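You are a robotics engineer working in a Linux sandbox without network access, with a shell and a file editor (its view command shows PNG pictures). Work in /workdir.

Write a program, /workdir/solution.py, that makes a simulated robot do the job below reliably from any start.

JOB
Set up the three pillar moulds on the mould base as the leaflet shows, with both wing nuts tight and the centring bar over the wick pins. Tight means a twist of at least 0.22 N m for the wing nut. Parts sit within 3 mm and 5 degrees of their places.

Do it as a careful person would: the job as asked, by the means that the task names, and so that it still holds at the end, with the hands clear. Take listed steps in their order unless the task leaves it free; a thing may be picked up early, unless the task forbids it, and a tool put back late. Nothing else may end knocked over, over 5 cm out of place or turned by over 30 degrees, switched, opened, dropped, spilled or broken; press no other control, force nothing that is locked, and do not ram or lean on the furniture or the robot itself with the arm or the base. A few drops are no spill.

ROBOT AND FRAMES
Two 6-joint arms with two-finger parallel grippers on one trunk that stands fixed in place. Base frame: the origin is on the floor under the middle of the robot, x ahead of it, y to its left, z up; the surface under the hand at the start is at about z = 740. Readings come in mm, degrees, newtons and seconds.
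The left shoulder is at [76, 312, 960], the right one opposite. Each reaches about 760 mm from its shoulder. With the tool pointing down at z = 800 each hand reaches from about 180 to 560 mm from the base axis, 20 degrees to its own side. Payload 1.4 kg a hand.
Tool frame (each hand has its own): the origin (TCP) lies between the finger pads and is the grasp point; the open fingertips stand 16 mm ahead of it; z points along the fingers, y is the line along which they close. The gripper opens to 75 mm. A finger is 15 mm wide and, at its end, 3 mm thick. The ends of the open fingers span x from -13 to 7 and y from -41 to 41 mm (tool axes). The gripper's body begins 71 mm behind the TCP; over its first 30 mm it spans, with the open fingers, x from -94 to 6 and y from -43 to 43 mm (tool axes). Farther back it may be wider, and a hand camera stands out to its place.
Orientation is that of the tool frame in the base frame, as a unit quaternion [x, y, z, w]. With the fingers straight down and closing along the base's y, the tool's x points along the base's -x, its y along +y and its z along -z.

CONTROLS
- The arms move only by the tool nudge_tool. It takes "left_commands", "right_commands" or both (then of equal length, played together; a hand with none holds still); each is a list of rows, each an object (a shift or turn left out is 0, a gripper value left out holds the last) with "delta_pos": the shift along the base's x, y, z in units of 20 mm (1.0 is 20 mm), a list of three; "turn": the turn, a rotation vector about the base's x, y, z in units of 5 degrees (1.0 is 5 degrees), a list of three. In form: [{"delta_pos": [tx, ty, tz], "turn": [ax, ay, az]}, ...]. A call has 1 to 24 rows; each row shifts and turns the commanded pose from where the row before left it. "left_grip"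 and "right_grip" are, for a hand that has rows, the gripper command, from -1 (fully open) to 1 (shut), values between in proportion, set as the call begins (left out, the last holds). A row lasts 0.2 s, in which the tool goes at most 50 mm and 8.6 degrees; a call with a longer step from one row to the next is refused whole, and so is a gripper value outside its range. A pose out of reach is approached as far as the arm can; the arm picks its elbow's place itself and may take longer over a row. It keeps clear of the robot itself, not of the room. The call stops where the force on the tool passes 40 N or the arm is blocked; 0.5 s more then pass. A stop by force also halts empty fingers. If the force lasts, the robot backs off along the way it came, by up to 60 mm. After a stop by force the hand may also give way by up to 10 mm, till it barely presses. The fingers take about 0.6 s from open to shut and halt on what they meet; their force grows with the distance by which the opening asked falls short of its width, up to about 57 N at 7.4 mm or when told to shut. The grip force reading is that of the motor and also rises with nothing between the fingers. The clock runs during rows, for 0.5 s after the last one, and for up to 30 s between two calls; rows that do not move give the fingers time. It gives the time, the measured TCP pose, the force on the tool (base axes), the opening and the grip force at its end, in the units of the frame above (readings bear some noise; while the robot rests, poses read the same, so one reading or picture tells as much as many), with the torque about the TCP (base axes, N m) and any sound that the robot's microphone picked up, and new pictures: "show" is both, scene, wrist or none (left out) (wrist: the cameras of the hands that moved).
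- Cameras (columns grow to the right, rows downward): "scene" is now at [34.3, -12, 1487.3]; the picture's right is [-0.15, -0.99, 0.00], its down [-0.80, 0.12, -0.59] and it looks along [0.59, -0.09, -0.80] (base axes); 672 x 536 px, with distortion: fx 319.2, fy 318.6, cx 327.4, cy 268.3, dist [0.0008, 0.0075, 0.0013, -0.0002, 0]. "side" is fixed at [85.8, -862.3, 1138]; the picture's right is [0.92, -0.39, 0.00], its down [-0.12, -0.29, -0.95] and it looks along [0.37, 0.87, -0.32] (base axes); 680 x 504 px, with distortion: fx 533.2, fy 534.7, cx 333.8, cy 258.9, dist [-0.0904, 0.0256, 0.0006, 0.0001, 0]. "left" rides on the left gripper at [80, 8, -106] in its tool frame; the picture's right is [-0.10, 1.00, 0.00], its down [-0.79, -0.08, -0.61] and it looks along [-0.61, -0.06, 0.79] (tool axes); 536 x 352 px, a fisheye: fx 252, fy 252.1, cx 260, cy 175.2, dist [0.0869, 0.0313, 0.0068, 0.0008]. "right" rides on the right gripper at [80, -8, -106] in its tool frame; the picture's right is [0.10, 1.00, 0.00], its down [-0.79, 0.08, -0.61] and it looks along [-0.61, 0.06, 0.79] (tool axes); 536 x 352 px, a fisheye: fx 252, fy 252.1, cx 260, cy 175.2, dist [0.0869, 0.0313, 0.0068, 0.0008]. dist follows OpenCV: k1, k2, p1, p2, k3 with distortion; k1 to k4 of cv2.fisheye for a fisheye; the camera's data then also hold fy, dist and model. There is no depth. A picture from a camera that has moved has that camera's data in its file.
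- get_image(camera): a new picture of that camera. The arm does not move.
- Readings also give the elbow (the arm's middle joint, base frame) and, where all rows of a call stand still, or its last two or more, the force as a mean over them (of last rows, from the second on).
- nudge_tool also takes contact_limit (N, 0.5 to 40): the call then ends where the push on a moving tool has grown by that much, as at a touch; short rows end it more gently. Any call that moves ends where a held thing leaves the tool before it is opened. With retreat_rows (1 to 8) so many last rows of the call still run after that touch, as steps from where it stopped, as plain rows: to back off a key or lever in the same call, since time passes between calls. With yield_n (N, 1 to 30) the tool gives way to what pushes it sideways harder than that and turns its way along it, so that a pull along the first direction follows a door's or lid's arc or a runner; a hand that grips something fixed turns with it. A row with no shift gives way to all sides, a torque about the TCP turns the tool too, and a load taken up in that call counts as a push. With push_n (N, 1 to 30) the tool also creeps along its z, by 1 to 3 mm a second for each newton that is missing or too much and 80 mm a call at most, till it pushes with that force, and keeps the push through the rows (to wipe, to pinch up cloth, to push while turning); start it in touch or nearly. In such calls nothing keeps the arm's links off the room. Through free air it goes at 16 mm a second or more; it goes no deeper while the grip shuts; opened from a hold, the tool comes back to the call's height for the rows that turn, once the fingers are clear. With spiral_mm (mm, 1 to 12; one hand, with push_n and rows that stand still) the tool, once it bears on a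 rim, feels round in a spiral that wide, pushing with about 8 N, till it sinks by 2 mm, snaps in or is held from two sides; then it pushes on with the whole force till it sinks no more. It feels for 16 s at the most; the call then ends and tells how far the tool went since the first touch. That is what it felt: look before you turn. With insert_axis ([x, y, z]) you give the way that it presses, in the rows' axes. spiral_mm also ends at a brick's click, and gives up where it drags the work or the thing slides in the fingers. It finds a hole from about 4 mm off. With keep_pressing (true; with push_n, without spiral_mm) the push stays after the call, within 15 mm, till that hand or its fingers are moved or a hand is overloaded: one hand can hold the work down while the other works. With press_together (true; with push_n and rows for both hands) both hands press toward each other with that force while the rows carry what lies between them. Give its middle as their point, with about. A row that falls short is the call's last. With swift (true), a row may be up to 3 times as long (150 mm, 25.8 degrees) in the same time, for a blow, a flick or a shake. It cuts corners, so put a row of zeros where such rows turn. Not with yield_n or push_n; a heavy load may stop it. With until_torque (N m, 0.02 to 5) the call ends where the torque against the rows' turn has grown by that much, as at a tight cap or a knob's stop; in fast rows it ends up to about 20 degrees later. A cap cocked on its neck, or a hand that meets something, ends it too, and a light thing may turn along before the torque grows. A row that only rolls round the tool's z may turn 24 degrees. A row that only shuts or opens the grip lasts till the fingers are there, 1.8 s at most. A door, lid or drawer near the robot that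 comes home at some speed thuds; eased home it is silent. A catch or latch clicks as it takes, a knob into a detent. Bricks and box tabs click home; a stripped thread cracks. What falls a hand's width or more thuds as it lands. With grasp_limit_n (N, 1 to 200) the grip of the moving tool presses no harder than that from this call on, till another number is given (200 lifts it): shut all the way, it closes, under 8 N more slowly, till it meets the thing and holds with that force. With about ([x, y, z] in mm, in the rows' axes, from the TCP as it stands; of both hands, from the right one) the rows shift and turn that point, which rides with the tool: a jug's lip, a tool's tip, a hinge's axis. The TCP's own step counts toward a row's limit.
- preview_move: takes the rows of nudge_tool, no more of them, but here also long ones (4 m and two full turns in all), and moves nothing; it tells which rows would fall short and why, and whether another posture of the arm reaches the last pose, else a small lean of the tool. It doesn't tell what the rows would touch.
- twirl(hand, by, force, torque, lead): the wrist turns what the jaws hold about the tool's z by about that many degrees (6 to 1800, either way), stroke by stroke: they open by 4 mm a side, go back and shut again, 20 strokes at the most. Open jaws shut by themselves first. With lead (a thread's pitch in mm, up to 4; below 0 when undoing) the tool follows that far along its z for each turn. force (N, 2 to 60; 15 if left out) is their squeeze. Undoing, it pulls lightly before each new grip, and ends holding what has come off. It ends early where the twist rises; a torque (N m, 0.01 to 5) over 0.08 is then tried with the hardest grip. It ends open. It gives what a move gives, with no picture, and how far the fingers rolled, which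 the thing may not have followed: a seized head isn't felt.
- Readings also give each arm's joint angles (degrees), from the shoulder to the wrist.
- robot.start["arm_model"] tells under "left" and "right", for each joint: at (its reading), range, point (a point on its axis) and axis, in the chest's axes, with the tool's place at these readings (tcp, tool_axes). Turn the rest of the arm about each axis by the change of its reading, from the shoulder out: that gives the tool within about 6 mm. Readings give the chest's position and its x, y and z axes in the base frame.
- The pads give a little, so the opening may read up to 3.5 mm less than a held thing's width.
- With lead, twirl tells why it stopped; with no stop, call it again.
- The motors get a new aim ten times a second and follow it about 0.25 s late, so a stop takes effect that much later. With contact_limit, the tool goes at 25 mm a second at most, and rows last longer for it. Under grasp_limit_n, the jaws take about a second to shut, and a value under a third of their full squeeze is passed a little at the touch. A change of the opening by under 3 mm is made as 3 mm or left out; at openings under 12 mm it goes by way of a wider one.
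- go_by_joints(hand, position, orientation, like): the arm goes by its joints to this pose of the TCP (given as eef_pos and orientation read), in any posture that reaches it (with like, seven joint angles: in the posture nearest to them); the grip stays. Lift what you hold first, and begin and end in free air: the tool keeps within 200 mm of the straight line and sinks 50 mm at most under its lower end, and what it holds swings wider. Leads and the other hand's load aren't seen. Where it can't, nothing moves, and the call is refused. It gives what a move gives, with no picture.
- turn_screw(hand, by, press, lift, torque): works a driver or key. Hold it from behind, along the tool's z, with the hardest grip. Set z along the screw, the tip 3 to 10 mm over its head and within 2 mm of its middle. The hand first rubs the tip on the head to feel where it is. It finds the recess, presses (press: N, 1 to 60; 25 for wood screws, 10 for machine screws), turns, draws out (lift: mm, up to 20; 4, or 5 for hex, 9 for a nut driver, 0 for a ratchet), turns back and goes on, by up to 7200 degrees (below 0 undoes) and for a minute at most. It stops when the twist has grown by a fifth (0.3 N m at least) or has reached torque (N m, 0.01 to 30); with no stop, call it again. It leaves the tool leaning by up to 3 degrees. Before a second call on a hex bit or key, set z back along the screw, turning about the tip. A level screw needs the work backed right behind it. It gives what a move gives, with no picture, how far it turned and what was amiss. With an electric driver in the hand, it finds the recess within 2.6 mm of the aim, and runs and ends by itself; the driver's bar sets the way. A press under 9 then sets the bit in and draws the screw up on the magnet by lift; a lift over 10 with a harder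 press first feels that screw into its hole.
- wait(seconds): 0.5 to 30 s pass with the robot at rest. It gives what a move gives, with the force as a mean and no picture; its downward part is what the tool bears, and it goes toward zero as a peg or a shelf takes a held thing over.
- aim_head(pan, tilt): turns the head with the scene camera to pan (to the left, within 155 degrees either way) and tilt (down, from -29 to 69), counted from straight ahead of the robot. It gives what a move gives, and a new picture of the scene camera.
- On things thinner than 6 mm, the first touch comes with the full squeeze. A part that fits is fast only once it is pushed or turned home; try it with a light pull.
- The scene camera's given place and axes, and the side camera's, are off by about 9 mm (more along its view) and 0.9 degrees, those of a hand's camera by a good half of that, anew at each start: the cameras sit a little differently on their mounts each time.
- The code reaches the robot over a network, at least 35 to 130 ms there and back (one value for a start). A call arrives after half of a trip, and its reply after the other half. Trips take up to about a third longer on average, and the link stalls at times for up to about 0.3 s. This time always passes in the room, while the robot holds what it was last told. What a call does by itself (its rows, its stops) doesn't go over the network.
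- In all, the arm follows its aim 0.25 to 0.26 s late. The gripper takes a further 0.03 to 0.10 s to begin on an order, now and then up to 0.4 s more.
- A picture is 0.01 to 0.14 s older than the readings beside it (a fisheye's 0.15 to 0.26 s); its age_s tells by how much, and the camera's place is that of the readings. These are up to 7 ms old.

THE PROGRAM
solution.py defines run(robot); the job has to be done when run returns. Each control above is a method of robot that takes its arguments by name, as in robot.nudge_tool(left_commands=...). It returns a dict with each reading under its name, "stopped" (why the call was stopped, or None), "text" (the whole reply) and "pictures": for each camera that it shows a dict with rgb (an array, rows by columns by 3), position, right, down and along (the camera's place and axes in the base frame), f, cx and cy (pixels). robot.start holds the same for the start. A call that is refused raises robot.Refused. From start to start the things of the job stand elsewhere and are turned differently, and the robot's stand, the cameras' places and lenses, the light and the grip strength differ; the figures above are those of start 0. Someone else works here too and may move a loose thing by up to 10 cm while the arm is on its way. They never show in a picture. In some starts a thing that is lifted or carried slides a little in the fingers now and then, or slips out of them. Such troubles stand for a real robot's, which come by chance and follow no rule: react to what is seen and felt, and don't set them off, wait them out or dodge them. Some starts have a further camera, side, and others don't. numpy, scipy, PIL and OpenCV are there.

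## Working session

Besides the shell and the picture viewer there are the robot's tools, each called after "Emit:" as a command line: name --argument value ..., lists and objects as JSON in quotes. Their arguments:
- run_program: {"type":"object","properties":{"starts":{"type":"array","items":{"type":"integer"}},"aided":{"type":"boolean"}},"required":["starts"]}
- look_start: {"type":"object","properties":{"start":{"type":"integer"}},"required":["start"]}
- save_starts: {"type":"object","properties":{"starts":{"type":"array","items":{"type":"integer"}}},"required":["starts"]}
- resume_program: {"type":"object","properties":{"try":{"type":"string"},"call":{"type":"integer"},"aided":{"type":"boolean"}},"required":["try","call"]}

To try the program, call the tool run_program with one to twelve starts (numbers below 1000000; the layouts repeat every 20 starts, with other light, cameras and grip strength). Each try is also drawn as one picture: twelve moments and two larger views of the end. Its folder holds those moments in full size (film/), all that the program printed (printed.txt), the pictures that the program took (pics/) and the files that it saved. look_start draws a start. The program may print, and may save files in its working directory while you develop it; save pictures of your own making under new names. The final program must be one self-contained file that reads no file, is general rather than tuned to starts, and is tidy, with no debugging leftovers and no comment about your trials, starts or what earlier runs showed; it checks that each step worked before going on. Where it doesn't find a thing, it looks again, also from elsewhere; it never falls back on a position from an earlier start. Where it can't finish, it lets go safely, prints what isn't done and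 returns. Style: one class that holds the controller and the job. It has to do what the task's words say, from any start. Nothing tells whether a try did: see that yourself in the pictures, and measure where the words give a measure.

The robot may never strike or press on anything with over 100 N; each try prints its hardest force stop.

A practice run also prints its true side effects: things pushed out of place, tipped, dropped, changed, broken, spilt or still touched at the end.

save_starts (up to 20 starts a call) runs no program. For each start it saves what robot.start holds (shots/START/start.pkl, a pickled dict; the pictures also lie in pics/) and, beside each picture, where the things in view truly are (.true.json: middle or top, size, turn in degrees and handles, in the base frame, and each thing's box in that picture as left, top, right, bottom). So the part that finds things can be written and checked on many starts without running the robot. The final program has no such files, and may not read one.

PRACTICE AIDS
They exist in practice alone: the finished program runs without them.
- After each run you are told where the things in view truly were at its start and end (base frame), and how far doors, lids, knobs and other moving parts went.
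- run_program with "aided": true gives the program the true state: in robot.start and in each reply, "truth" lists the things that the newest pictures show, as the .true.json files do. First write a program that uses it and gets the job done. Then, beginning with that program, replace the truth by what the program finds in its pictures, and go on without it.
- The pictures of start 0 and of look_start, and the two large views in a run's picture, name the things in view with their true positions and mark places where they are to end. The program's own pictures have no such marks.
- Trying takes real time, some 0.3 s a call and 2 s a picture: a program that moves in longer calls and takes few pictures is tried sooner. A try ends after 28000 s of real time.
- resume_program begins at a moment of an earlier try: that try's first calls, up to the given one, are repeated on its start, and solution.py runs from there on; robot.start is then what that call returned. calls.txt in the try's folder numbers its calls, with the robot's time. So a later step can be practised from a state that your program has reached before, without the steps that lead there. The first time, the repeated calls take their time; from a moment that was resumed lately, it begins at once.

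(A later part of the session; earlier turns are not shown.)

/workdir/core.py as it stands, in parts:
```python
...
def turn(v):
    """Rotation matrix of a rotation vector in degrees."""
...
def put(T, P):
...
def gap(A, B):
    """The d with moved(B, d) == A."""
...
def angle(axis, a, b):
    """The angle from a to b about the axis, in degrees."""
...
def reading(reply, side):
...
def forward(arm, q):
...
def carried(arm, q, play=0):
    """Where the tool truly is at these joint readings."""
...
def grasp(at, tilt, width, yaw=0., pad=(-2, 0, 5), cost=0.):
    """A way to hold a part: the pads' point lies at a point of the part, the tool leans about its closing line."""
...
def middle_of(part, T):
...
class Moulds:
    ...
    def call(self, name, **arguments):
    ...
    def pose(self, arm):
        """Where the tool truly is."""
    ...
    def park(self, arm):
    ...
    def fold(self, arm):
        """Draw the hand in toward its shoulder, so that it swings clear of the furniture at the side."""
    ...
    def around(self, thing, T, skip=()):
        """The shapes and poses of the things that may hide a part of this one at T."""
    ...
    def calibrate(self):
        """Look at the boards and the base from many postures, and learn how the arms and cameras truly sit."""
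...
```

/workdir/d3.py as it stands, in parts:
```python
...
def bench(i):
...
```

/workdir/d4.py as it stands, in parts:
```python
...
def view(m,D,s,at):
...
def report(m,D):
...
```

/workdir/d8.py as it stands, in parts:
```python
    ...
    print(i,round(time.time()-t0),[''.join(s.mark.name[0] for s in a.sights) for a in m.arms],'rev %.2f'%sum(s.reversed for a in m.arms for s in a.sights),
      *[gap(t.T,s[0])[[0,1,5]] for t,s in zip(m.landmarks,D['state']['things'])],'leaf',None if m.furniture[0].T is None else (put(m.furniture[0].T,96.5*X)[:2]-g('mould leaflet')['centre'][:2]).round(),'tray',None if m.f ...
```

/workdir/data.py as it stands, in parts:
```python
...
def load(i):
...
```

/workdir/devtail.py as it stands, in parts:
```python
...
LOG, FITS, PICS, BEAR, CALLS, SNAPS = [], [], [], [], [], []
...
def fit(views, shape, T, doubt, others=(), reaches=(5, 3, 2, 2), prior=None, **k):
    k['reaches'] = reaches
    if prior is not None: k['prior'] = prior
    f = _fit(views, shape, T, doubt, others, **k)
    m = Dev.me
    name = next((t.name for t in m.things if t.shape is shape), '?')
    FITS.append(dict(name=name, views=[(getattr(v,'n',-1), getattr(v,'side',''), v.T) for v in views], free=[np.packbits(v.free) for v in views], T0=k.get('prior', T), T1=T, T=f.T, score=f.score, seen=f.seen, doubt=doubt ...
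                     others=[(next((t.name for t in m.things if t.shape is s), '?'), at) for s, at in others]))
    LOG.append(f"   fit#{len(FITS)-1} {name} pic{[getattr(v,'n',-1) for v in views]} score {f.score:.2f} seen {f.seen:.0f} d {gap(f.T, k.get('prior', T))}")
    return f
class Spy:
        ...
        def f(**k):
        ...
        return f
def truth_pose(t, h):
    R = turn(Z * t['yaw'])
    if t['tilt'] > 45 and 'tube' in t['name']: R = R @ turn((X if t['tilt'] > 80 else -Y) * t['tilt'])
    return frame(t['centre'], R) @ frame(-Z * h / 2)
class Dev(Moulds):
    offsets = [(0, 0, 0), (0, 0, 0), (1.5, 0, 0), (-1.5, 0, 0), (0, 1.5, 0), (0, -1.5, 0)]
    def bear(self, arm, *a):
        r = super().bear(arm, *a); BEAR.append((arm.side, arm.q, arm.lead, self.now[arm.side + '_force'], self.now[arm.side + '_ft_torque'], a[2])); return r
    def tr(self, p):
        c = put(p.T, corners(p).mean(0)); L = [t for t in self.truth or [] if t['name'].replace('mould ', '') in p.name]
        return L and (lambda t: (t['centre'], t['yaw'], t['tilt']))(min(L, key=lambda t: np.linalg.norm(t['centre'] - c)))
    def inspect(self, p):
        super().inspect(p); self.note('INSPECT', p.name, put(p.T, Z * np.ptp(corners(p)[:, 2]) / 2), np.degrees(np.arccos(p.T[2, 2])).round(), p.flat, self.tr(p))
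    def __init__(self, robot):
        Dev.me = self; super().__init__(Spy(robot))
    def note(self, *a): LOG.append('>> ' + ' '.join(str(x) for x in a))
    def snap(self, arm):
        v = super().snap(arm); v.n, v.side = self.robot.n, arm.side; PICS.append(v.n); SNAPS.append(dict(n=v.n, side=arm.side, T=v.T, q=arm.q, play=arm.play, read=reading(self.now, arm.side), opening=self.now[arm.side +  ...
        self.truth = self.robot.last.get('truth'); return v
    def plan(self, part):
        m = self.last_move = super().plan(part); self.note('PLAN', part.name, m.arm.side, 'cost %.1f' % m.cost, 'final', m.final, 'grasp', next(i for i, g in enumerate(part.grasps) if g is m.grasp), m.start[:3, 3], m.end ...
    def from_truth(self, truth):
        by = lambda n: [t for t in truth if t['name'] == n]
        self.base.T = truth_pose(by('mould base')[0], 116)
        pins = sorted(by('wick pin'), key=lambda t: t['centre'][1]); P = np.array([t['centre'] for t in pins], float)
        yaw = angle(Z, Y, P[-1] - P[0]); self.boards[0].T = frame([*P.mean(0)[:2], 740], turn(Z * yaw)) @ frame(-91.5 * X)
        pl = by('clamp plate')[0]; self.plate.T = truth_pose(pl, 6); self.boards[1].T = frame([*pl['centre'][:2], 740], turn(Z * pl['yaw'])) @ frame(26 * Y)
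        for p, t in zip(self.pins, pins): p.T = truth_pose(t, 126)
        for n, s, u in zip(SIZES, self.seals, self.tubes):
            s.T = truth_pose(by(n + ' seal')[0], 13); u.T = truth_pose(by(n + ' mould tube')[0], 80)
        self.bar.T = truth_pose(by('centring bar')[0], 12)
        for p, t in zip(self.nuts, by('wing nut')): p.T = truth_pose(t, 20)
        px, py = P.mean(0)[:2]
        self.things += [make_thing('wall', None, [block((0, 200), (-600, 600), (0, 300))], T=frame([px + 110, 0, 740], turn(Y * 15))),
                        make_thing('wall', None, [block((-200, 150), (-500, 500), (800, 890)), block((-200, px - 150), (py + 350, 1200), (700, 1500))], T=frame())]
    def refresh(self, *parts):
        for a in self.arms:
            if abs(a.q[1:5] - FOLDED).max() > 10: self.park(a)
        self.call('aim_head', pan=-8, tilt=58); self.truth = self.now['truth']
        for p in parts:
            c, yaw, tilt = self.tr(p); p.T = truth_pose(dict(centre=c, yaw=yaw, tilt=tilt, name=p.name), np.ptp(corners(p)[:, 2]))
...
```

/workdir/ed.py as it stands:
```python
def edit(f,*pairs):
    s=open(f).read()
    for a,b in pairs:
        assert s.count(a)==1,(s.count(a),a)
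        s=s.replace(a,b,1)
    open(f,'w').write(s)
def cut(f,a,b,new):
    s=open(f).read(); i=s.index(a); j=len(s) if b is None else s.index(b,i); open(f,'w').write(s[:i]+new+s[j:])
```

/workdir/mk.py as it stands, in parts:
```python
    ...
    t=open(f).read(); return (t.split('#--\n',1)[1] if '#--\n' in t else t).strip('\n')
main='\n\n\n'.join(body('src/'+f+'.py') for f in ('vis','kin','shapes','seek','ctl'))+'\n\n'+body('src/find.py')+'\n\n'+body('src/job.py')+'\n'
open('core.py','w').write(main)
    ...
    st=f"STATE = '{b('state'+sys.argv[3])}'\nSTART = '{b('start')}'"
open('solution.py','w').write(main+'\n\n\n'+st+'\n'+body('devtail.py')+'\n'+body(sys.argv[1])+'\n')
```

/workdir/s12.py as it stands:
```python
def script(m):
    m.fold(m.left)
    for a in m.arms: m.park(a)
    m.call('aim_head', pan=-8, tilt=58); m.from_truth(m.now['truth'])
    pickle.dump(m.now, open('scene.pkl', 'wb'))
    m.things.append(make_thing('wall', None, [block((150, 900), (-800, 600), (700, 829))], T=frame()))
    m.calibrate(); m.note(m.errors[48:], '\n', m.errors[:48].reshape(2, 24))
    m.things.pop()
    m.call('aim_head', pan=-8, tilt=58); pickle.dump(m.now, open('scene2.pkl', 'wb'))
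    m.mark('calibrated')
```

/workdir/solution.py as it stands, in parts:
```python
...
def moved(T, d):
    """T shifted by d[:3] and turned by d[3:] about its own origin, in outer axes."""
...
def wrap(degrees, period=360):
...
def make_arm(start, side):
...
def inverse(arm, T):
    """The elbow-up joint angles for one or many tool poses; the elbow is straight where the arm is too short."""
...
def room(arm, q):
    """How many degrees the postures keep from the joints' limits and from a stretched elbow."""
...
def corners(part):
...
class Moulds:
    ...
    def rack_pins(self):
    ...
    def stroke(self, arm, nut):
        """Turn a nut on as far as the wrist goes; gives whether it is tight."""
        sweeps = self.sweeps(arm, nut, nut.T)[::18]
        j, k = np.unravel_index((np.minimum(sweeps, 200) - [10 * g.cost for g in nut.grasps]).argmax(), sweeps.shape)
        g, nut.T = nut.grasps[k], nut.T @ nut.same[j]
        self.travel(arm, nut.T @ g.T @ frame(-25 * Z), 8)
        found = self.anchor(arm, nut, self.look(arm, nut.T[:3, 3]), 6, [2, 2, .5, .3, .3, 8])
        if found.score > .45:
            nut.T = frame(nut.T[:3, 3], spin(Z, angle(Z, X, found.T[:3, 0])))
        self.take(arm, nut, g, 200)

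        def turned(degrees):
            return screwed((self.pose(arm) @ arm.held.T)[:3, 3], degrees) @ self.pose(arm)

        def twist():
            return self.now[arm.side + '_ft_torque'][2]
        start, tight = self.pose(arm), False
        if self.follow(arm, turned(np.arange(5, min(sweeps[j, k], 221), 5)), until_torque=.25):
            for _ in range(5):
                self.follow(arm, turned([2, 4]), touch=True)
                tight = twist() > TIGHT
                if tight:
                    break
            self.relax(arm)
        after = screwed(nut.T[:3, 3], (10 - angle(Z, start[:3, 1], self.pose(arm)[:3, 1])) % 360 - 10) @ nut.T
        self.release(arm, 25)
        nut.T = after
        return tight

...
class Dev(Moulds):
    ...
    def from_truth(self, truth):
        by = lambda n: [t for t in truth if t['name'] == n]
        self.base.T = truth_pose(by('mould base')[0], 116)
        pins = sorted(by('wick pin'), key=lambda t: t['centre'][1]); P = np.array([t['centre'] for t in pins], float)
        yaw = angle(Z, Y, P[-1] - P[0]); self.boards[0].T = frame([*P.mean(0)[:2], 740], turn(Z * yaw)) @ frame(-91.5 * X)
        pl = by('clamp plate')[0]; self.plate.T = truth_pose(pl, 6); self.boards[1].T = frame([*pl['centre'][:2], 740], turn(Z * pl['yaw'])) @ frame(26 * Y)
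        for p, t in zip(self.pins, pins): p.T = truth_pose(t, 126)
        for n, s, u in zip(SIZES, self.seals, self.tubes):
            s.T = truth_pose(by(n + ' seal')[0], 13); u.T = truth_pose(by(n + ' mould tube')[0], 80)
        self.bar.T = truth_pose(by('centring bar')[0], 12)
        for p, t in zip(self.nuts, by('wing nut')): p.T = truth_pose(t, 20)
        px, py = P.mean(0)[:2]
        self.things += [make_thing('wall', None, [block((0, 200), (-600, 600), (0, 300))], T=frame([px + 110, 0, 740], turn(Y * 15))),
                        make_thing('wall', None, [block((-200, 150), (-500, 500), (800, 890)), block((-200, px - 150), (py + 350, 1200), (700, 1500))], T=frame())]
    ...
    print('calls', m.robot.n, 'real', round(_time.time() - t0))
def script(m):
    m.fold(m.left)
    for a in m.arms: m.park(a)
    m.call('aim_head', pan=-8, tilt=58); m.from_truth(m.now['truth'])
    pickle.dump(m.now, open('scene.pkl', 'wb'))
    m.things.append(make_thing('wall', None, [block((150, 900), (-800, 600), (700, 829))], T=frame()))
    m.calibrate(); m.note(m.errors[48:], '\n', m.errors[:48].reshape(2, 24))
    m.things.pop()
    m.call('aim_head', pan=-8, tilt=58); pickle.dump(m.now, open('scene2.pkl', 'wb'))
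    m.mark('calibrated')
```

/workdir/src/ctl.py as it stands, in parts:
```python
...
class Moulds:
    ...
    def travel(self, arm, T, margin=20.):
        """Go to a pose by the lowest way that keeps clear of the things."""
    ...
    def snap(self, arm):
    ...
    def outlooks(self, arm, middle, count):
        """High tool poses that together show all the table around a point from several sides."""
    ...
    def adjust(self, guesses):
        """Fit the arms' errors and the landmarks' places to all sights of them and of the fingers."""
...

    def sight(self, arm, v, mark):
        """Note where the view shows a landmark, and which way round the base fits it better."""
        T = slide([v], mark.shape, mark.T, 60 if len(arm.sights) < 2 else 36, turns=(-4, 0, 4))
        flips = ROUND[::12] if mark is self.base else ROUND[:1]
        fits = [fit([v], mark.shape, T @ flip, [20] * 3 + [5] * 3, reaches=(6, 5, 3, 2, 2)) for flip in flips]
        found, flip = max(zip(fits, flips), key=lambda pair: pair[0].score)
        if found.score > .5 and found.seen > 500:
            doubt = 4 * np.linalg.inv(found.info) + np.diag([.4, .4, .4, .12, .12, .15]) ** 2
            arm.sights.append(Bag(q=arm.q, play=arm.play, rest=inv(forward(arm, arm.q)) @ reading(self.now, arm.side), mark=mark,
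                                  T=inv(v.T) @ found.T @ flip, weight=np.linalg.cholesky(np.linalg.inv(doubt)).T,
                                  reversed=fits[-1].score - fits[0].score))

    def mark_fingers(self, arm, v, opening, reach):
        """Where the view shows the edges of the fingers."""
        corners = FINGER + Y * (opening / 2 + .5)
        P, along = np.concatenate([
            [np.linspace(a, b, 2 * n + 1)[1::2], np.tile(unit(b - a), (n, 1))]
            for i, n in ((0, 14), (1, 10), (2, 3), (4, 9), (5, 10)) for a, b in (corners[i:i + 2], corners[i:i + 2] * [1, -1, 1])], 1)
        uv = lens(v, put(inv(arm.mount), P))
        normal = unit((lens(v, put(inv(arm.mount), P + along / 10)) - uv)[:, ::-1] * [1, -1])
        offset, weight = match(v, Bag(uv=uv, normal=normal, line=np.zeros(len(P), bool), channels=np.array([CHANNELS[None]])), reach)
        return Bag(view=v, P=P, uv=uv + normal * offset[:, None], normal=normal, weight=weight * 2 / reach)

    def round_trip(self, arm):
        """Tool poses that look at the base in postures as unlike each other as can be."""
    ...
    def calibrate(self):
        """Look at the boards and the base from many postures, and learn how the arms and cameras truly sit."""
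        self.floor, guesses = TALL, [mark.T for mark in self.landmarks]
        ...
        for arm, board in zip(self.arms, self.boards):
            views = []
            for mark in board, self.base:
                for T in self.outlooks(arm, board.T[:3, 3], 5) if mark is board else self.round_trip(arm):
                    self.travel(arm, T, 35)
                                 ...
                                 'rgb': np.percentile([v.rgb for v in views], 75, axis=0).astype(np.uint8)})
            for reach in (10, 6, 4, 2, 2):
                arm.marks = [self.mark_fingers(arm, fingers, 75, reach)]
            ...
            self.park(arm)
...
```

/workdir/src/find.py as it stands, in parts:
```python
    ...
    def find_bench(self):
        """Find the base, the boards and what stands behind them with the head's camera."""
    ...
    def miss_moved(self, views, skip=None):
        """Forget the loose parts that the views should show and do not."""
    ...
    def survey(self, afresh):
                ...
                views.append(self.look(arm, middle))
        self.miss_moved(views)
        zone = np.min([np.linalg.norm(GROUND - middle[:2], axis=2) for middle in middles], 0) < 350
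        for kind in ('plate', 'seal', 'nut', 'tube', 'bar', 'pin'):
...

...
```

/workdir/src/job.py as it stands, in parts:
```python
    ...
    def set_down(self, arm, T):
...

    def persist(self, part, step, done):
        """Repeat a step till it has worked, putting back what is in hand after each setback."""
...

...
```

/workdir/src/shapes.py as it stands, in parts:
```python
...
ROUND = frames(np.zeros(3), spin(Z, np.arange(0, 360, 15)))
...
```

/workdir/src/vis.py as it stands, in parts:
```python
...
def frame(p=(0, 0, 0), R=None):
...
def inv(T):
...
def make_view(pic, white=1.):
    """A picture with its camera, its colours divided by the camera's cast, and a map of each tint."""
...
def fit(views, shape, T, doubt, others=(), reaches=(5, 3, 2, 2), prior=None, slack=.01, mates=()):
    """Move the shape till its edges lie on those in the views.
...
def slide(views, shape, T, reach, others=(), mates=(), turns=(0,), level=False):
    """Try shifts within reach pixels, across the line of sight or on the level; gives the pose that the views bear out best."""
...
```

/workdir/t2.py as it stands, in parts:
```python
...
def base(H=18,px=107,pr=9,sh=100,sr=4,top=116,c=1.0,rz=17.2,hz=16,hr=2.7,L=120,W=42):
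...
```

```bash
cd /workdir; python - <<'EOF'
from ed import *
cut('src/ctl.py',"    def sight(self","    def mark_fingers",'''    def sight(self, arm, s, reach):
        """Note where a shot shows its landmark, and which way round the base fits it better."""
        v, shape = s.view, s.mark.shape
        v.T = carried(arm, s.q, s.play) @ s.rest @ arm.mount
        T = slide([v], shape, s.mark.T, reach, turns=(-4, 0, 4))
        starts = [slide([v], shape, frame((T - v.T)[:3, 3] * nearer) @ T, 9, turns=(-2, 0, 2)) for nearer in (-.06, -.03, .03)]

        def best(starts):
            return max((fit([v], shape, T, [20] * 3 + [5] * 3, reaches=(6, 5, 3, 2, 2)) for T in starts), key=lambda f: f.score)
        found, s.reversed = best([s.mark.T, T, *starts]), 0.
        if s.mark is self.base:
            other = best([found.T @ ROUND[12]])
            other.T, s.reversed = other.T @ ROUND[12], other.score - found.score
            found = other if s.reversed > 0 else found
        if found.score > .5 and found.seen > 500:
            doubt = 4 * np.linalg.inv(found.info) + np.diag([.4, .4, .4, .12, .12, .15]) ** 2
            s.T, s.weight = inv(v.T) @ found.T, np.linalg.cholesky(np.linalg.inv(doubt)).T
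            arm.sights.append(s)

''')
cut('src/ctl.py',"            views = []\n            for mark in board","            for reach in (10, 6",'''            shots = []
            for mark in board, self.base:
                for T in self.outlooks(arm, board.T[:3, 3], 5) if mark is board else self.round_trip(arm):
                    self.travel(arm, T, 35)
                    shots.append(Bag(view=self.snap(arm), mark=mark, q=arm.q, play=arm.play,
                                     rest=inv(forward(arm, arm.q)) @ reading(self.now, arm.side)))
                    self.sight(arm, shots[-1], 60 if len(arm.sights) < 2 else 36)
                    self.adjust(guesses)
                    for thing, first in rigid:
                        thing.T = frame(self.errors[48:].reshape(3, 4)[:, :3].mean(0)) @ first
            arm.sights = []
            for shot in shots:
                self.sight(arm, shot, 12)
            fingers = make_view({**self.robot.start['pictures'][arm.side],
                                 'rgb': np.percentile([s.view.rgb for s in shots], 75, axis=0).astype(np.uint8)})
''')
EOF
python mk.py s12.py; export OMP_NUM_THREADS=1; (python d8.py 18 6 0 3 > o1.txt 2>&1 & python d8.py 2 10 12 15 > o2.txt 2>&1; wait); cat o1.txt o2.txt
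```

```text
18 51 ['sssssbbbbbbbbbb', 'cccccbbbbbbbbbb'] rev -2.43 [ 0.3 -0.8 -0. ] [ 0.5 -0.8 -0. ] [ 0.3 -0.7 -0. ] leaf [ 3. -3.] tray [ 216. -203.]
6 45 ['sssssbbbbbbbbbb', 'cccccbbbbbbbbbb'] rev -2.12 [0.4 0.8 0.1] [-0.1  0.7  0.1] [0.6 0.8 0.1] leaf [ 6. -1.] tray [ 250. -227.]
0 54 ['sssssbbbbbbbbbb', 'cccccbbbbbbbbbb'] rev 2.47 [-0.3  0.5  0. ] [-0.5  0.4  0. ] [0.1 0.4 0.1] leaf [5. 4.] tray [ 236. -225.]
3 55 ['sssssbbbbbbbbbb', 'cccccbbbbbbbbbb'] rev -1.86 [3.2 2.4 0.1] [2.6 2.5 0.1] [3.7 2.5 0.1] leaf [22.  7.] tray [ 221. -211.]
2 49 ['sssssbbbbbbbbbb', 'cccccbbbbbbbbbb'] rev -2.33 [-0.5  0.3  0. ] [-0.7  0.3  0. ] [-0.3  0.4  0. ] leaf [-4. -1.] tray [ 225. -216.]
10 52 ['sssssbbbbbbbbbb', 'cccccbbbbbbbbbb'] rev 1.82 [-1.1  1.2  0.1] [-1.5  1.2  0.1] [0.2 1.2 0.1] leaf [33. 21.] tray [ 254. -232.]
12 51 ['sssssbbbbbbbbbb', 'cccccbbbbbbbbbb'] rev -2.01 [-3.3  0.  -0. ] [-3.2  0.  -0. ] [-3.4  0.1 -0. ] leaf [-5.  4.] tray [ 220. -200.]
15 55 ['sssssbbbbbbbbbb', 'cccccbbbbbbbbbb'] rev 2.22 [-2.6 -0.2 -0.1] [-2.3 -0.2 -0.1] [-3.  -0.1 -0.1] leaf [-8. -6.] tray [ 214. -197.]
```

```bash
cd /workdir; python - <<'EOF'
from ed import *
cut('src/job.py',"    def persist(self",None,'''    def empty_hands(self):
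        for arm in self.arms:
            if arm.held:
                self.set_down(arm, arm.held.origin)

    def persist(self, part, step, done):
        """Repeat a step till it has worked, putting back what is in hand after each setback."""
        for _ in range(12):
            if done():
                return
            try:
                self.empty_hands()
                step(part)
            except Setback as trouble:
                print(f'{part.name}: {trouble}')
        if not done():
            raise LookupError(f'the {part.name} could not be set up')

    def get_ready(self):
        self.fold(self.left)
        for arm in self.arms:
            self.park(arm)
        self.find_bench()
        self.calibrate()

    def assemble(self):
        for part in self.parts:
            self.persist(part, self.install, lambda: part.seated)
            if part is self.nuts[-1]:
                for nut in self.nuts:
                    self.persist(nut, self.tighten, lambda: nut.tight)

    def withdraw(self):
        self.empty_hands()
        for arm in self.arms:
            self.park(arm)

    def run(self):
        for steps in (self.get_ready, self.assemble), (self.withdraw,):
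            try:
                for step in steps:
                    step()
            except (Setback, LookupError, self.robot.Refused) as trouble:
                print('Cannot go on:', trouble)
        undone = [f'{p.name} not in place' for p in self.parts if not p.seated] + ['wing nut not tight' for n in self.nuts if not n.tight]
        print('Not done: ' + ', '.join(undone) if undone else 'The moulds are set up.')


def run(robot):
    Moulds(robot).run()
''')
open('mk.py','w').write('''# mk.py [script.py [run call]]
import sys,base64
def body(f):
    t=open(f).read(); return (t.split('#--\\n',1)[1] if '#--\\n' in t else t).strip('\\n')
main='\\n\\n\\n'.join(body('src/'+f+'.py') for f in ('vis','kin','shapes','seek','ctl'))+'\\n\\n'+body('src/find.py')+'\\n\\n'+body('src/job.py')+'\\n'
open('core.py','w').write(main)
if len(sys.argv)>1:
    st='STATES = {}'
    if len(sys.argv)>2:
        b=lambda f:base64.b64encode(open(f'runs/{sys.argv[2]}/{f}.pkl','rb').read()).decode()
        st=f"STATES = dict(state='{b('state'+sys.argv[3])}', start='{b('start')}')"
    main+='\\n\\n'+st+'\\n'+body('devtail.py')+'\\n'+body(sys.argv[1])+'\\n'
open('solution.py','w').write(main)
''')
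cut('devtail.py',"def truth_pose",None,'''def truth_pose(t, h):
    R = turn(Z * t['yaw'])
    if t['tilt'] > 45 and 'tube' in t['name']: R = R @ turn((X if t['tilt'] > 80 else -Y) * t['tilt'])
    return frame(t['centre'], R) @ frame(-Z * h / 2)
def tilt_of(T): return int(np.degrees(np.arccos(np.clip(T[2, 2], -1, 1))).round())
class Dev(Moulds):
    def __init__(self, robot):
        Dev.me = self; self.truth = []; super().__init__(Spy(robot))
    def note(self, *a): LOG.append('>> ' + ' '.join(str(x) for x in a))
    def tr(self, p, L=None):
        c = middle_of(p, p.T) if p.T is not None else np.zeros(3); L = [t for t in L or self.truth or [] if t['name'].replace('mould ', '') in p.name]
        return L and (lambda t: (t['centre'], t['yaw'], t['tilt']))(min(L, key=lambda t: np.linalg.norm(t['centre'] - c)))
    def est(self, p): return None if p.T is None else (middle_of(p, p.T).round().tolist(), int(angle(Z, X, p.T[:3, 0])), tilt_of(p.T))
    def snap(self, arm):
        v = super().snap(arm); v.n, v.side = self.robot.n, arm.side; PICS.append(v.n); SNAPS.append(dict(n=v.n, side=arm.side, T=v.T, q=arm.q, play=arm.play, read=reading(self.now, arm.side), opening=self.now[arm.side + '_opening'], truth=self.robot.last.get('truth')))
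        self.truth = self.robot.last.get('truth'); return v
    def survey(self, afresh):
        n = len(SNAPS); self.note('SURVEY', afresh, [p.name for p in self.parts if p.T is None]); super().survey(afresh)
        L = [t for s in SNAPS[n:] for t in s['truth'] or []]
        for p in self.parts:
            if not p.seated: self.note('  found', p.name, self.est(p), self.tr(p, L))
    def inspect(self, p):
        try: super().inspect(p)
        finally: self.note('INSPECT', p.name, self.est(p), self.tr(p))
    def check_hold(self, arm, v):
        super().check_hold(arm, v); self.note('HOLD', gap(arm.held.T, arm.held.first), self.est(arm.held.part), self.tr(arm.held.part))
    def plan(self, part):
        m = super().plan(part); self.note('PLAN', part.name, m.arm.side, 'cost %.1f' % m.cost, 'final', m.final, 'grasp', next(i for i, g in enumerate(part.grasps) if g is m.grasp), m.start[:3, 3], m.end[:3, 3], 'tilts', 180 - tilt_of(m.start @ m.grasp.T), 180 - tilt_of(m.end @ m.grasp.T), tilt_of(m.end)); return m
    def miss(self, label, arm, T): self.note(label, gap(self.pose(arm) @ arm.held.T, T), self.now[arm.side + '_force'])
    def hover(self, arm, T, h): super().hover(arm, T, h); self.miss('hover', arm, T)
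    def lower(self, arm, T, *a): super().lower(arm, T, *a); self.miss('lower', arm, T)
    def press(self, arm, T, *a): super().press(arm, T, *a); self.miss('press', arm, T)
    def push_home(self, arm, T):
        r = super().push_home(arm, T); self.miss(f'PUSH {r}', arm, T); self.note('  is', self.tr(arm.held.part)); return r
    def thread(self, arm, T):
        r = super().thread(arm, T); self.miss(f'THREAD {r}', arm, T); return r
    def seat(self, arm, T):
        p = arm.held.part
        try: super().seat(arm, T)
        finally: self.note('SEAT', p.name, p.seated, self.est(p), self.tr(p))
    def stroke(self, arm, nut):
        r = super().stroke(arm, nut); self.note('STROKE', r, self.est(nut), self.tr(nut)); return r
    def tip_offsets(self):
        r = super().tip_offsets(); self.note('TIPS', *[o[:2] for o in r], [(t['centre'], t['tilt']) for t in self.truth or [] if t['name'] == 'wick pin']); return r
    def persist(self, part, step, done):
        if done(): return
        def wrapped(p):
            try: step(p)
            except Setback as e: self.note('SETBACK', p.name, e, 'call', self.robot.n); raise
        super().persist(part, wrapped, done); self.mark(part.name)
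    def state(self):
        return pickle.dumps(dict(n=self.robot.n, errors=self.errors, changed=self.changed, things=[{k: v for k, v in vars(t).items() if k in ('T', 'seated', 'tight')} for t in self.things],
                                 arms=[{k: v for k, v in vars(a).items() if k not in ('marks', 'sights', 'held', 'view')} for a in self.arms]))
    def restore(self, s):
        self.robot.n, self.errors, self.changed = s['n'], s['errors'], s['changed']
        for t, d in zip(self.things, s['things']): vars(t).update(d)
        for a, d in zip(self.arms, s['arms']): vars(a).update(d)
    def mark(self, label):
        self.call('wait', seconds=.5); LOG.append(f'== MARK {label} call {self.robot.n} t {self.now["time"]}'); open(f'state{self.robot.n}.pkl', 'wb').write(self.state()); open('log.txt', 'w').write('\\n'.join(LOG) + '\\n')
    def get_ready(self):
        if not STATES: super().get_ready(); self.mark('calibrated')
def run(robot):
    t0 = _time.time()
    if STATES:
        robot.start = {**pickle.loads(base64.b64decode(STATES['start'])), **{k: v for k, v in robot.start.items() if k != 'pictures'}}
        for p in robot.start['pictures'].values(): p['rgb'] = np.full((352, 536, 3), 100, np.uint8)
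    open('start.pkl', 'wb').write(pickle.dumps({**robot.start, 'truth': None, 'pictures': {c: {k: v for k, v in p.items() if k != 'rgb'} for c, p in robot.start['pictures'].items()}}))
    m = Dev(robot)
    if STATES: m.restore(pickle.loads(base64.b64decode(STATES['state'])))
    try:
        script(m)
    except Exception:
        print(traceback.format_exc()[-500:])
    open('log.txt', 'w').write('\\n'.join(LOG) + '\\n'); pickle.dump(FITS, open('fits.pkl', 'wb')); pickle.dump(CALLS, open('calls.pkl', 'wb')); pickle.dump(SNAPS, open('snaps.pkl', 'wb')); pickle.dump(PICS, open('picnums.pkl', 'wb'))
    print('calls', m.robot.n, 'real', round(_time.time() - t0))
''')
edit('devtail.py',("    LOG.append(f\"   fit#","    if doubt[0] is not 20: LOG.append(f\"   fit#"))
edit('devtail.py',("if doubt[0] is not 20:","if np.ravel(doubt)[0] != 20:"))
open('all.py','w').write("def script(m):\n    m.run()\n")
EOF
python mk.py all.py; cat fake.py | head -60; python -m pyflakes core.py 2>&1 | head
```

```text
# kinematic stand-in to catch plain bugs offline
import pickle,json,sys,numpy as np,importlib,time,os,base64
import solution as S
class Fake:
    class Refused(Exception): pass
    def __init__(s,i):
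        s.start=pickle.load(open(f'/workdir/shots/{i}/start.pkl','rb')); s.now=dict(s.start)
        t=json.load(open(f'/workdir/shots/{i}/pics/000_scene.true.json')); s.now['truth']=s.start['truth']=t if isinstance(t,list) else t['things']
        s.a={h:S.make_arm(s.start,h) for h in('left','right')}; s.T={h:S.reading(s.start,h) for h in s.a}; s.n=0
    def nudge_tool(s,**k):
        s.now=dict(s.now); s.n+=1
        for h in s.a:
            rows=k.get(h+'_commands',[]); assert len(rows)<=24
            for r in rows:
                d=np.r_[np.array(r.get('delta_pos',[0,0,0]))*20,np.array(r.get('turn',[0,0,0]))*5]
                assert np.linalg.norm(d[:3])<50 and np.linalg.norm(d[3:])<8.6,d
                s.T[h]=S.moved(s.T[h],d); q=S.inverse(s.a[h],s.T[h])
                if S.room(s.a[h],q)<-8: print('limit',q.round())
                s.now[h+'_joint angles']=list(np.insert(q,2,0))
            s.now[h+'_eef_pos']=s.T[h][:3,3]; s.now[h+'_orientation']=S.Rotation.from_matrix(s.T[h][:3,:3]).as_quat()
            if h+'_grip' in k:
                assert -1<=k[h+'_grip']<=1
                o=(1-k[h+'_grip'])*37.5; s.now[h+'_opening']=o if o>0 else getattr(getattr(S.Dev.me,'last_move',None),'grasp',S.Bag(width=0)).width
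        return s.now
    def aim_head(s,**k): return s.now
    def wait(s,**k): return s.now
    def twirl(s,**k): return s.now
    def get_image(s,camera): return s.now
if __name__=='__main__':
    real=S._fit
    def f(views,shape,T,*a,**k):
        r=real(views,shape,T,*a,**k); r.T=k.get('prior',T); r.score=.9; r.seen=999; return r
    S._fit=f; os.makedirs('tmp/fake',exist_ok=True); os.chdir('tmp/fake')
    t=time.time(); f=Fake(int(sys.argv[1])); S.run(f)
python3.13: No module named pyflakes
```

```bash
cd /workdir; cat > dry.py <<'EOF'
from data import *
import solution as S, time
from solution import *
class Fake:
    class Refused(Exception): pass
    def __init__(s,D):
        s.start=D['start']; s.now=dict(s.start); s.a={h:make_arm(s.start,h) for h in('left','right')}; s.T={h:reading(s.start,h) for h in s.a}; s.n=0; s.width=0; s.limit=0
    def nudge_tool(s,**k):
        s.now=dict(s.now,stopped=None,text='',time=s.now['time']+.5); s.n+=1
        for h in s.a:
            rows=k.get(h+'_commands',[]); assert len(rows)<=24; s.now['time']+=.2*len(rows)
            for r in rows:
                d=np.r_[np.array(r.get('delta_pos',[0,0,0]))*20,np.array(r.get('turn',[0,0,0]))*5]
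                assert np.linalg.norm(d[:3])<50 and np.linalg.norm(d[3:])<8.6,d
                s.T[h]=moved(s.T[h],d); q=inverse(s.a[h],s.T[h]); s.limit=min(s.limit,room(s.a[h],q))
                s.now[h+'_joint angles']=list(np.insert(q,2,0))
            s.now[h+'_eef_pos']=s.T[h][:3,3]; s.now[h+'_orientation']=Rotation.from_matrix(s.T[h][:3,:3]).as_quat(); s.now[h+'_ft_torque']=[0,0,1]
            if h+'_grip' in k:
                assert -1<=k[h+'_grip']<=1
                o=(1-k[h+'_grip'])*37.5; s.now[h+'_opening']=o if o>0 else s.width
        if 'until_torque' in k: s.now['stopped']='torque'
        return s.now
    def wait(s,**k): return s.now
    def get_image(s,camera): return dict(s.now,pictures=s.start['pictures'],truth=[])
S._fit=lambda views,shape,T,*a,**k:Bag(T=k.get('prior',T),score=.9,seen=999); S.slide=lambda v,s,T,*a,**k:T
def nut_pose(p,t):
    T=frame(R=turn(Z*t['yaw'])@turn(X*t['tilt'])); return frame(t['centre']-middle_of(p,T))@T
class Dry(Dev):
    def get_ready(m):
        D=m.D; g=lambda n:[t for t in D['truth'] if t['name']==n]
        for t,s in zip(m.landmarks,D['state']['things']): t.T=s[0]
        off=np.r_[m.base.T[:2,3]-g('mould base')[0]['centre'][:2],0]
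        m.rack_pins(); m.shelf.T=m.boards[0].T; L=g('mould leaflet')[0]
        m.furniture[0].T=frame([*L['centre'][:2],740]+off,turn(Z*wrap(L['yaw'],90)))@frame(-96.5*X); m.furniture[1].T=frame(m.boards[1].T[:3,3]+[230,-215,0])
        for p in m.seals+m.tubes+[m.plate,m.bar]:
            t=[t for t in D['truth'] if t['name'].replace('mould ','')==p.name][0]; p.T=frame(off)@truth_pose(t,np.ptp(corners(p)[:,2]))
        for p,t in zip(m.nuts,g('wing nut')): p.T=frame(off)@nut_pose(p,t)
        m.changed=False
        for a in m.arms: m.park(a)
    def take(m,arm,part,g,f): m.robot.r.width=g.width; super().take(arm,part,g,f)
    def tumble(m,part,*a): return Bag(T=part.T,score=.9)
    def laid(m,p,T): return (super().laid(p,T)[0] if p.kind=='nut' and 10<tilt_of(T)<45 else T),True
    def press(m,arm,T,*a): m.hover(arm,T,0)
    def thread(m,arm,T): super().thread(arm,T); return True
    def tip_offsets(m): super().tip_offsets(); m.k=getattr(m,'k',0)+1; return [np.array([3.,4,0])*(m.k<2)]*3
    def mark(m,l): pass
    def set_down(m,arm,T): p=arm.held.part; super().set_down(arm,T); p.T=T
os.makedirs('tmp/fake',exist_ok=True); os.chdir('tmp/fake')
for i in map(int,sys.argv[1:]):
    LOG.clear(); D=load(i); f=Fake(D); m=Dry(f); m.D=D; t=time.time(); m.run()
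    print(i,round(time.time()-t),f.n,round(f.now['time']),round(f.limit),' '.join((lambda w:w[-1][:2]+w[0][0]+':'+l.split('cost ')[0].split()[-1][0]+l.split('cost ')[1].split()[0]+('' if 'True' in l else '*'))(l[8:].split(' left')[0].split(' right')[0].split()) for l in LOG if l.startswith('>> PLAN')),flush=True)
    open(f'log{i}.txt','w').write('\n'.join(LOG))
EOF
OMP_NUM_THREADS=1 timeout 500 python dry.py 1 2>&1 | tail -20
```

```text
The moulds are set up.
1 32 572 909 0 sel:l3.0 sem:r2.3 ses:r2.5 pil:l7.2 pim:l7.2 pis:l8.7 tul:l2.2 tum:l3.1 tus:r2.8 plc:r4.2 nuw:r13.5* nuw:r8.3* nuw:r1.3 nuw:r7.4* nuw:r1.2 bac:r5.2
```

```bash
cd /workdir; export OMP_NUM_THREADS=1; (timeout 570 python dry.py 0 2 3 4 5 6 7 8 9 > o1.txt 2>&1 & timeout 570 python dry.py 10 11 12 13 14 15 16 17 18 19 > o2.txt 2>&1; wait); cat o1.txt o2.txt | grep -v "^The moulds" | uniq -c | cut -c5-260
```

```text
  1 0 37 590 929 -1 sel:l2.9 sem:r2.1 ses:l3.7 pil:l7.2 pim:l8.3 pis:l9.4 tul:l2.5 tum:l9.0 tus:l10.9* tus:r2.1 plc:r4.7 nuw:r10.3* nuw:r1.6 nuw:r14.8* nuw:r9.9* nuw:r1.7 bac:r3.6
  1 2 29 546 855 -3 sel:l2.6 sem:l2.6 ses:l3.9 pil:l8.3 pim:l9.2 pis:l8.5 tul:l2.2 tum:l2.5 tus:r2.9 plc:r4.8 nuw:r7.1* nuw:r3.1 nuw:r7.5* nuw:r1.6 bac:r4.1
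  1 3 33 596 973 -4 sel:r3.9 sem:r2.9 ses:r3.0 pil:r12.2 pim:l15.1 pis:l32.9 tul:l4.2 tum:l15.0* tum:r2.6 tus:r2.8 plc:r4.4 nuw:r9.8* nuw:r4.2 nuw:r11.8* nuw:r6.9* nuw:r2.1 bac:r10.8
  1 4 38 594 952 -14 sel:l3.4 sem:r2.1 ses:r2.8 pil:l8.3 pim:l8.2 pis:l8.4 tul:r2.5 tum:l3.5 tus:l10.9* tus:r2.0 plc:r4.7 nuw:r11.9* nuw:r7.1* nuw:r1.7 nuw:r7.9* nuw:r4.4 bac:r7.4
 12 small tube: no grasp is in reach
  1 Cannot go on: the small tube could not be set up
  1 Not done: small tube not in place, clamp plate not in place, wing nut not in place, wing nut not in place, centring bar not in place, wing nut not tight, wing nut not tight
  1 5 66 298 524 0 sel:l2.4 sem:l2.1 ses:r2.5 pil:l6.0 pim:l6.1 pis:l8.2 tul:r2.5 tum:l2.6
  1 6 31 594 955 -2 sel:l3.2 sem:r3.3 ses:r2.6 pil:l9.4 pim:l11.5 pis:l11.9 tul:l3.2 tum:l8.6 tus:r4.7 plc:r4.4 nuw:r11.9* nuw:r8.0* nuw:r2.0 nuw:r12.3* nuw:r7.2* nuw:r4.8 bac:r5.3
 12 centring bar: no grasp is in reach
  1 Cannot go on: the centring bar could not be set up
  1 Not done: centring bar not in place
  1 7 50 597 1073 0 sel:r2.9 sem:l2.9 ses:l3.3 pil:l7.3 pim:l7.4 pis:l7.8 tul:r3.6 tum:l8.4 tus:l11.1* tus:r2.1 plc:r5.1 nuw:r11.5* nuw:r1.5 nuw:r12.3* nuw:r1.2
  1 8 29 581 926 0 sel:l3.6 sem:r2.4 ses:l4.4 pil:r8.1 pim:r9.2 pis:l11.9 tul:r2.9 tum:r2.7 tus:r3.2 plc:r4.6 nuw:r13.5* nuw:r9.9* nuw:r1.6 nuw:r11.0* nuw:r1.2 bac:r5.2
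 12 small tube: no grasp is in reach
  1 Cannot go on: the small tube could not be set up
  1 Not done: small tube not in place, clamp plate not in place, wing nut not in place, wing nut not in place, centring bar not in place, wing nut not tight, wing nut not tight
  1 9 48 309 551 0 sel:r3.2 sem:r2.1 ses:r2.4 pil:r8.9 pim:r10.4 pis:r12.8 tul:r2.4 tum:r5.3
 12 large tube: no grasp is in reach
  1 Cannot go on: the large tube could not be set up
  1 Not done: large tube not in place, medium tube not in place, small tube not in place, clamp plate not in place, wing nut not in place, wing nut not in place, centring bar not in place, wing nut not tight, wing nut not tight
  1 10 46 238 445 0 sel:r2.2 sem:r2.7 ses:r4.0 pil:r11.0 pim:l9.8 pis:l8.5
  1 11 47 627 1002 -3 sel:l2.8 sem:r2.2 ses:l13.7 pil:l7.3 pim:l8.2 pis:l10.9 tul:l2.1 tum:l10.9* tum:r2.7 tus:l11.9* tus:r2.2 plc:r4.5 nuw:r13.5* nuw:r7.9* nuw:r2.1 nuw:r14.2* nuw:r9.7* nuw:r1.4 bac:r4.1
 12 wing nut: no grasp is in reach
  1 Cannot go on: the wing nut could not be set up
  1 Not done: wing nut not in place, centring bar not in place, wing nut not tight, wing nut not tight
  1 12 57 459 816 0 sel:r3.5 sem:r2.3 ses:l3.7 pil:r9.6 pim:l11.3 pis:l9.8 tul:r3.0 tum:l10.2* tum:r2.1 tus:r2.3 plc:r6.1 nuw:r13.0* nuw:r7.0* nuw:r1.6
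  1 13 39 612 966 0 sel:l3.8 sem:r3.2 ses:l3.2 pil:l5.9 pim:l5.8 pis:l6.6 tul:r2.2 tum:l2.8 tus:l12.3* tus:r2.4 plc:r4.8 nuw:r16.8* nuw:r7.7* nuw:r1.3 nuw:r12.2* nuw:r7.2* nuw:r1.7 bac:r4.1
  1 14 32 576 926 0 sel:r4.1 sem:r2.1 ses:r2.8 pil:l10.0 pim:l8.1 pis:l6.5 tul:r2.8 tum:l10.0* tum:r2.1 tus:l2.1 plc:r6.0 nuw:r10.8* nuw:r1.4 nuw:r7.2* nuw:r1.8 bac:r4.3
  1 15 35 592 954 -2 sel:l4.5 sem:r2.1 ses:l11.2 pil:r10.3 pim:l8.7 pis:l7.5 tul:r2.2 tum:l3.1 tus:l23.4* tus:l9.6 plc:r5.7 nuw:r12.4* nuw:r1.6 nuw:r12.4* nuw:r7.6* nuw:r2.8 bac:r4.8
 12 wing nut: no grasp is in reach
  1 Cannot go on: the wing nut could not be set up
  1 Not done: wing nut not in place, centring bar not in place, wing nut not tight, wing nut not tight
  1 16 69 475 829 0 sel:l2.6 sem:r2.2 ses:r2.7 pil:l5.8 pim:l5.9 pis:l7.0 tul:l10.0* tul:l2.1 tum:l2.7 tus:l10.4* tus:r2.2 plc:r4.7 nuw:r13.3* nuw:r8.1* nuw:r1.8
  1 17 28 547 849 -14 sel:l3.5 sem:l4.9 ses:l3.0 pil:l8.6 pim:l8.1 pis:l7.3 tul:l9.5 tum:l3.1 tus:l2.4 plc:r15.2 nuw:r9.4* nuw:r1.7 nuw:r11.4* nuw:r5.8 bac:r5.3
  1 18 33 572 909 -12 sel:l2.6 sem:l3.5 ses:l3.6 pil:l6.2 pim:l7.0 pis:l8.4 tul:r2.3 tum:l9.4 tus:l3.4 plc:r5.0 nuw:r14.2* nuw:r9.0* nuw:r3.8 nuw:r12.0* nuw:r1.3 bac:r4.3
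  1 19 40 628 992 -4 sel:l3.0 sem:l2.6 ses:l2.8 pil:l6.6 pim:l6.2 pis:l6.0 tul:l2.8 tum:l10.3* tum:l2.3 tus:l12.1* tus:l2.2 plc:r17.0 nuw:r11.2* nuw:r7.1* nuw:r1.5 nuw:r11.7* nuw:l8.0* nuw:l4.2 bac:r5.3
```

```bash
cd /workdir; python - <<'EOF'
from ed import *
edit('src/find.py',("""        self.miss_moved(views)
        zone =""","""        for thing in self.furniture:
            if thing.T is not None:
                T = slide(views, thing.shape, thing.T, 24, turns=(-4, -2, 0, 2, 4), level=True)
                found = fit(views, thing.shape, T, [9, 9, .3, .2, .2, 3], self.around(thing, T), (6, 4, 3, 2), slack=2)
                if found.score > thing.sure - .2:
                    thing.T = found.T
        self.miss_moved(views)
        zone ="""))
EOF
python mk.py all.py; cat > d10.py <<'EOF'
from d4 import *
import core
_f=core.fit; SC=[]
def fit(views,shape,T,doubt,*a,**k):
    f=_f(views,shape,T,doubt,*a,**k)
    if doubt[0]==9 or k.get('slack')==1: SC.append(f'{f.score:.2f}/{f.seen:.0f}')
    return f
core.fit=fit
for i in map(int,sys.argv[1:]):
    SC.clear(); D,m,_=bench(i); t0=time.time(); g=lambda n:[t for t in D['truth'] if t['name']==n][0]; st=D['state']
    shift=np.mean([s[0][:3,3]-t.T[:3,3] for t,s in zip(m.landmarks,st['things'])],0)
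    for t in m.furniture: t.T=frame(shift)@t.T
    for t,(T,_,_) in zip(m.landmarks,st['things']): t.T=T
    for a,d in zip(m.arms,st['arms']): vars(a).update({k:v for k,v in d.items() if k in('mount','offset','sag','foot','stand')})
    Q={s:[x for x in D['snaps'] if x['side']==s][-5:] for s in('left','right')}
    def travel(arm,T,margin=0):
        s=m.cur=Q[arm.side].pop(0); arm.q,arm.play=s['q'],s['play']; m.now={**m.now,arm.side+'_eef_pos':s['read'][:3,3],arm.side+'_orientation':Rotation.from_matrix(s['read'][:3,:3]).as_quat(),arm.side+'_opening':75}
    m.travel=travel; m.park=lambda a:None; m.outlooks=lambda *a:range(5)
    m.robot.get_image=lambda camera:{'pictures':{camera:{**D['start']['pictures'][camera],'rgb':m.cur['rgb']}}}
    before=[t.T for t in m.furniture]; m.survey(False)
    for p in m.parts: p.worth=0
    off=m.base.T[:2,3]-g('mould base')['centre'][:2]
    print(i,round(time.time()-t0),*SC,'leaf',(put(m.furniture[0].T,96.5*X)[:2]-off-g('mould leaflet')['centre'][:2]).round(),int(wrap(angle(Z,X,m.furniture[0].T[:3,0])-g('mould leaflet')['yaw'],90)),'tray',gap(m.furniture[1].T,before[1])[[0,1,5]].round(),report(m,D).replace(' 0.00',''),flush=True)
EOF
export OMP_NUM_THREADS=1; (python d10.py 0 1 2 3 4 5 6 7 8 9 > o1.txt 2>&1 & python d10.py 10 11 12 13 14 15 16 17 18 19 > o2.txt 2>&1; wait); cat o1.txt o2.txt
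```

```text
0 27 0.82/2512 0.37/2428 0.86/570 0.83/417 0.85/474 leaf [ 7. -1.] 0 tray [-4.  7. -1.] se e3 **se e4 t2/22 y0** se e4 tu e3 tu e4 tu e2 pl e2 nu e2 nu e2 ba e3
1 27 0.82/2633 0.34/2843 0.86/598 0.81/396 0.83/401 leaf [5. 1.] 0 tray [ 1. -7.  0.] se e1 se e1 se e3 tu e1 tu e1 tu e1 pl e2 nu e2 nu e2 ba e3
2 28 0.78/2358 0.34/2766 0.75/658 0.72/637 0.79/432 leaf [ 3. -3.] 0 tray [-3. -5. -1.] se e3 se e4 se e6 tu e2 tu e3 tu e2 pl e3 nu e2 nu e3 ba e3
3 28 0.81/2132 0.41/2605 0.87/591 0.79/524 0.87/486 leaf [4. 3.] 0 tray [ 5. -5. -1.] se e2 se e2 se e1 tu e2 **tu e14 t90/90 y0** tu e1 pl e3 nu e1 nu e1 ba e3
4 28 0.83/2495 0.27/2583 0.86/512 0.88/567 0.88/453 leaf [6. 0.] 0 tray [-5.  6. -3.] se e4 se e3 se e2 tu e2 tu e2 tu e2 pl e4 nu e4 nu e4 ba e5
5 28 0.75/2663 0.39/2982 0.85/525 0.85/416 0.74/509 leaf [5. 2.] 0 tray [20. -2.  1.] se e2 se e4 **se e521 t1/16 y0** tu e1 tu e2 **small tube LOST** [582.0, 165.0, 777.0] t53 pl e3 nu e2 **nu e6 t84/0 y0** ba e3
6 26 0.76/2658 0.36/1895 0.88/580 0.80/496 0.83/457 leaf [ 3. -1.] 0 tray [-3.  4. -2.] se e2 **se e2 t13/0 y0** se e3 tu e2 tu e3 tu e2 pl e3 nu e3 nu e2 ba e3
7 29 0.78/2630 0.43/3597 0.84/529 0.84/533 0.81/381 leaf [ 5. -1.] 0 tray [-14.   4.  -1.] se e3 se e4 **se e6 t5/21 y0** tu e2 tu e2 tu e1 pl e3 nu e5 nu e3 ba e3
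8 31 0.85/2272 0.39/3617 0.91/400 0.86/504 0.83/327 leaf [ 6. -1.] 0 tray [-11.  13.  -1.] se e3 se e2 **se e6 t6/18 y0** tu e3 tu e1 tu e3 pl e2 nu e2 nu e2 ba e2
9 27 0.75/2464 0.39/3276 0.85/365 0.89/434 0.88/411 leaf [ 1. -0.] 0 tray [-15.   3.  -0.] se e5 se e4 **se e3 t2/21 y0** tu e2 tu e4 tu e3 pl e2 nu e1 nu e2 ba e3
10 28 0.80/2777 0.36/2462 0.81/630 0.81/557 0.80/531 leaf [ 5. -1.] 0 tray [-31.  15.  -2.] se e5 se e5 se e5 **large tube LOST** [698.0, 77.0, 765.0] t90 tu e3 tu e2 pl e2 nu e2 **nu e4 t74/116 y0** ba e2
11 27 0.86/2834 0.36/2316 0.80/481 0.83/520 0.81/414 leaf [ 3. -1.] 0 tray [-6.  5. -0.] se e1 se e1 se e5 tu e1 tu e0 tu e1 pl e1 nu e2 nu e2 ba e2
12 26 0.83/2496 0.42/2773 0.88/411 0.84/388 0.81/505 leaf [3. 1.] 0 tray [  8. -19.  -0.] se e3 se e2 **se e700 t2/16 y0** tu e2 tu e4 tu e2 pl e4 nu e3 nu e3 ba e5
13 26 0.87/1867 0.37/2409 0.86/375 0.83/477 0.77/322 leaf [ 5. -1.] 0 tray [ 20. -11.   1.] se e3 se e2 se e4 tu e2 tu e2 tu e2 pl e2 nu e3 nu e2 ba e3
14 28 0.78/2538 0.43/2284 0.86/515 0.77/518 0.84/517 leaf [ 4. -2.] 0 tray [10. -6. -1.] se e3 se e4 se e2 tu e2 tu e2 tu e2 pl e2 nu e2 nu e2 ba e3
15 27 0.78/2277 0.39/2473 0.81/515 0.82/511 0.82/424 leaf [ 3. -1.] 0 tray [ 10. -20.  -0.] se e2 se e4 **se e6 t11/23 y0** tu e1 tu e1 tu e1 pl e3 nu e2 nu e3 ba e1
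16 26 0.80/2892 0.37/2547 0.86/390 0.87/530 0.80/283 leaf [ 3. -0.] 0 tray [ -3. -14.  -1.] se e3 se e2 **se e4 t4/25 y0** **large tube LOST** [605.0, 313.0, 765.0] t90 tu e2 tu e2 pl e2 nu e2 nu e2 ba e3
17 27 0.83/2709 0.39/2232 0.80/417 0.86/308 0.89/427 leaf [ 5. -0.] 0 tray [ 12. -14.  -0.] se e3 se e2 se e4 **large tube LOST** [351.0, 84.0, 765.0] t90 tu e2 tu e2 pl e2 nu e2 nu e2 ba e2
18 27 0.86/2742 0.43/1961 0.85/345 0.89/456 0.89/399 leaf [ 3. -3.] 0 tray [  3. -16.  -1.] se e4 se e3 se e2 tu e2 tu e3 tu e2 pl e1 nu e1 nu e3 ba e2
19 26 0.77/2314 0.39/1800 0.76/603 0.79/578 0.77/365 leaf [2. 2.] 0 tray [15.  6.  1.] se e2 se e3 **se e593 t3/0 y0** tu e4 tu e2 **small tube LOST** [590.0, 264.0, 757.0] t90 pl e3 nu e2 nu e2 ba e3
```

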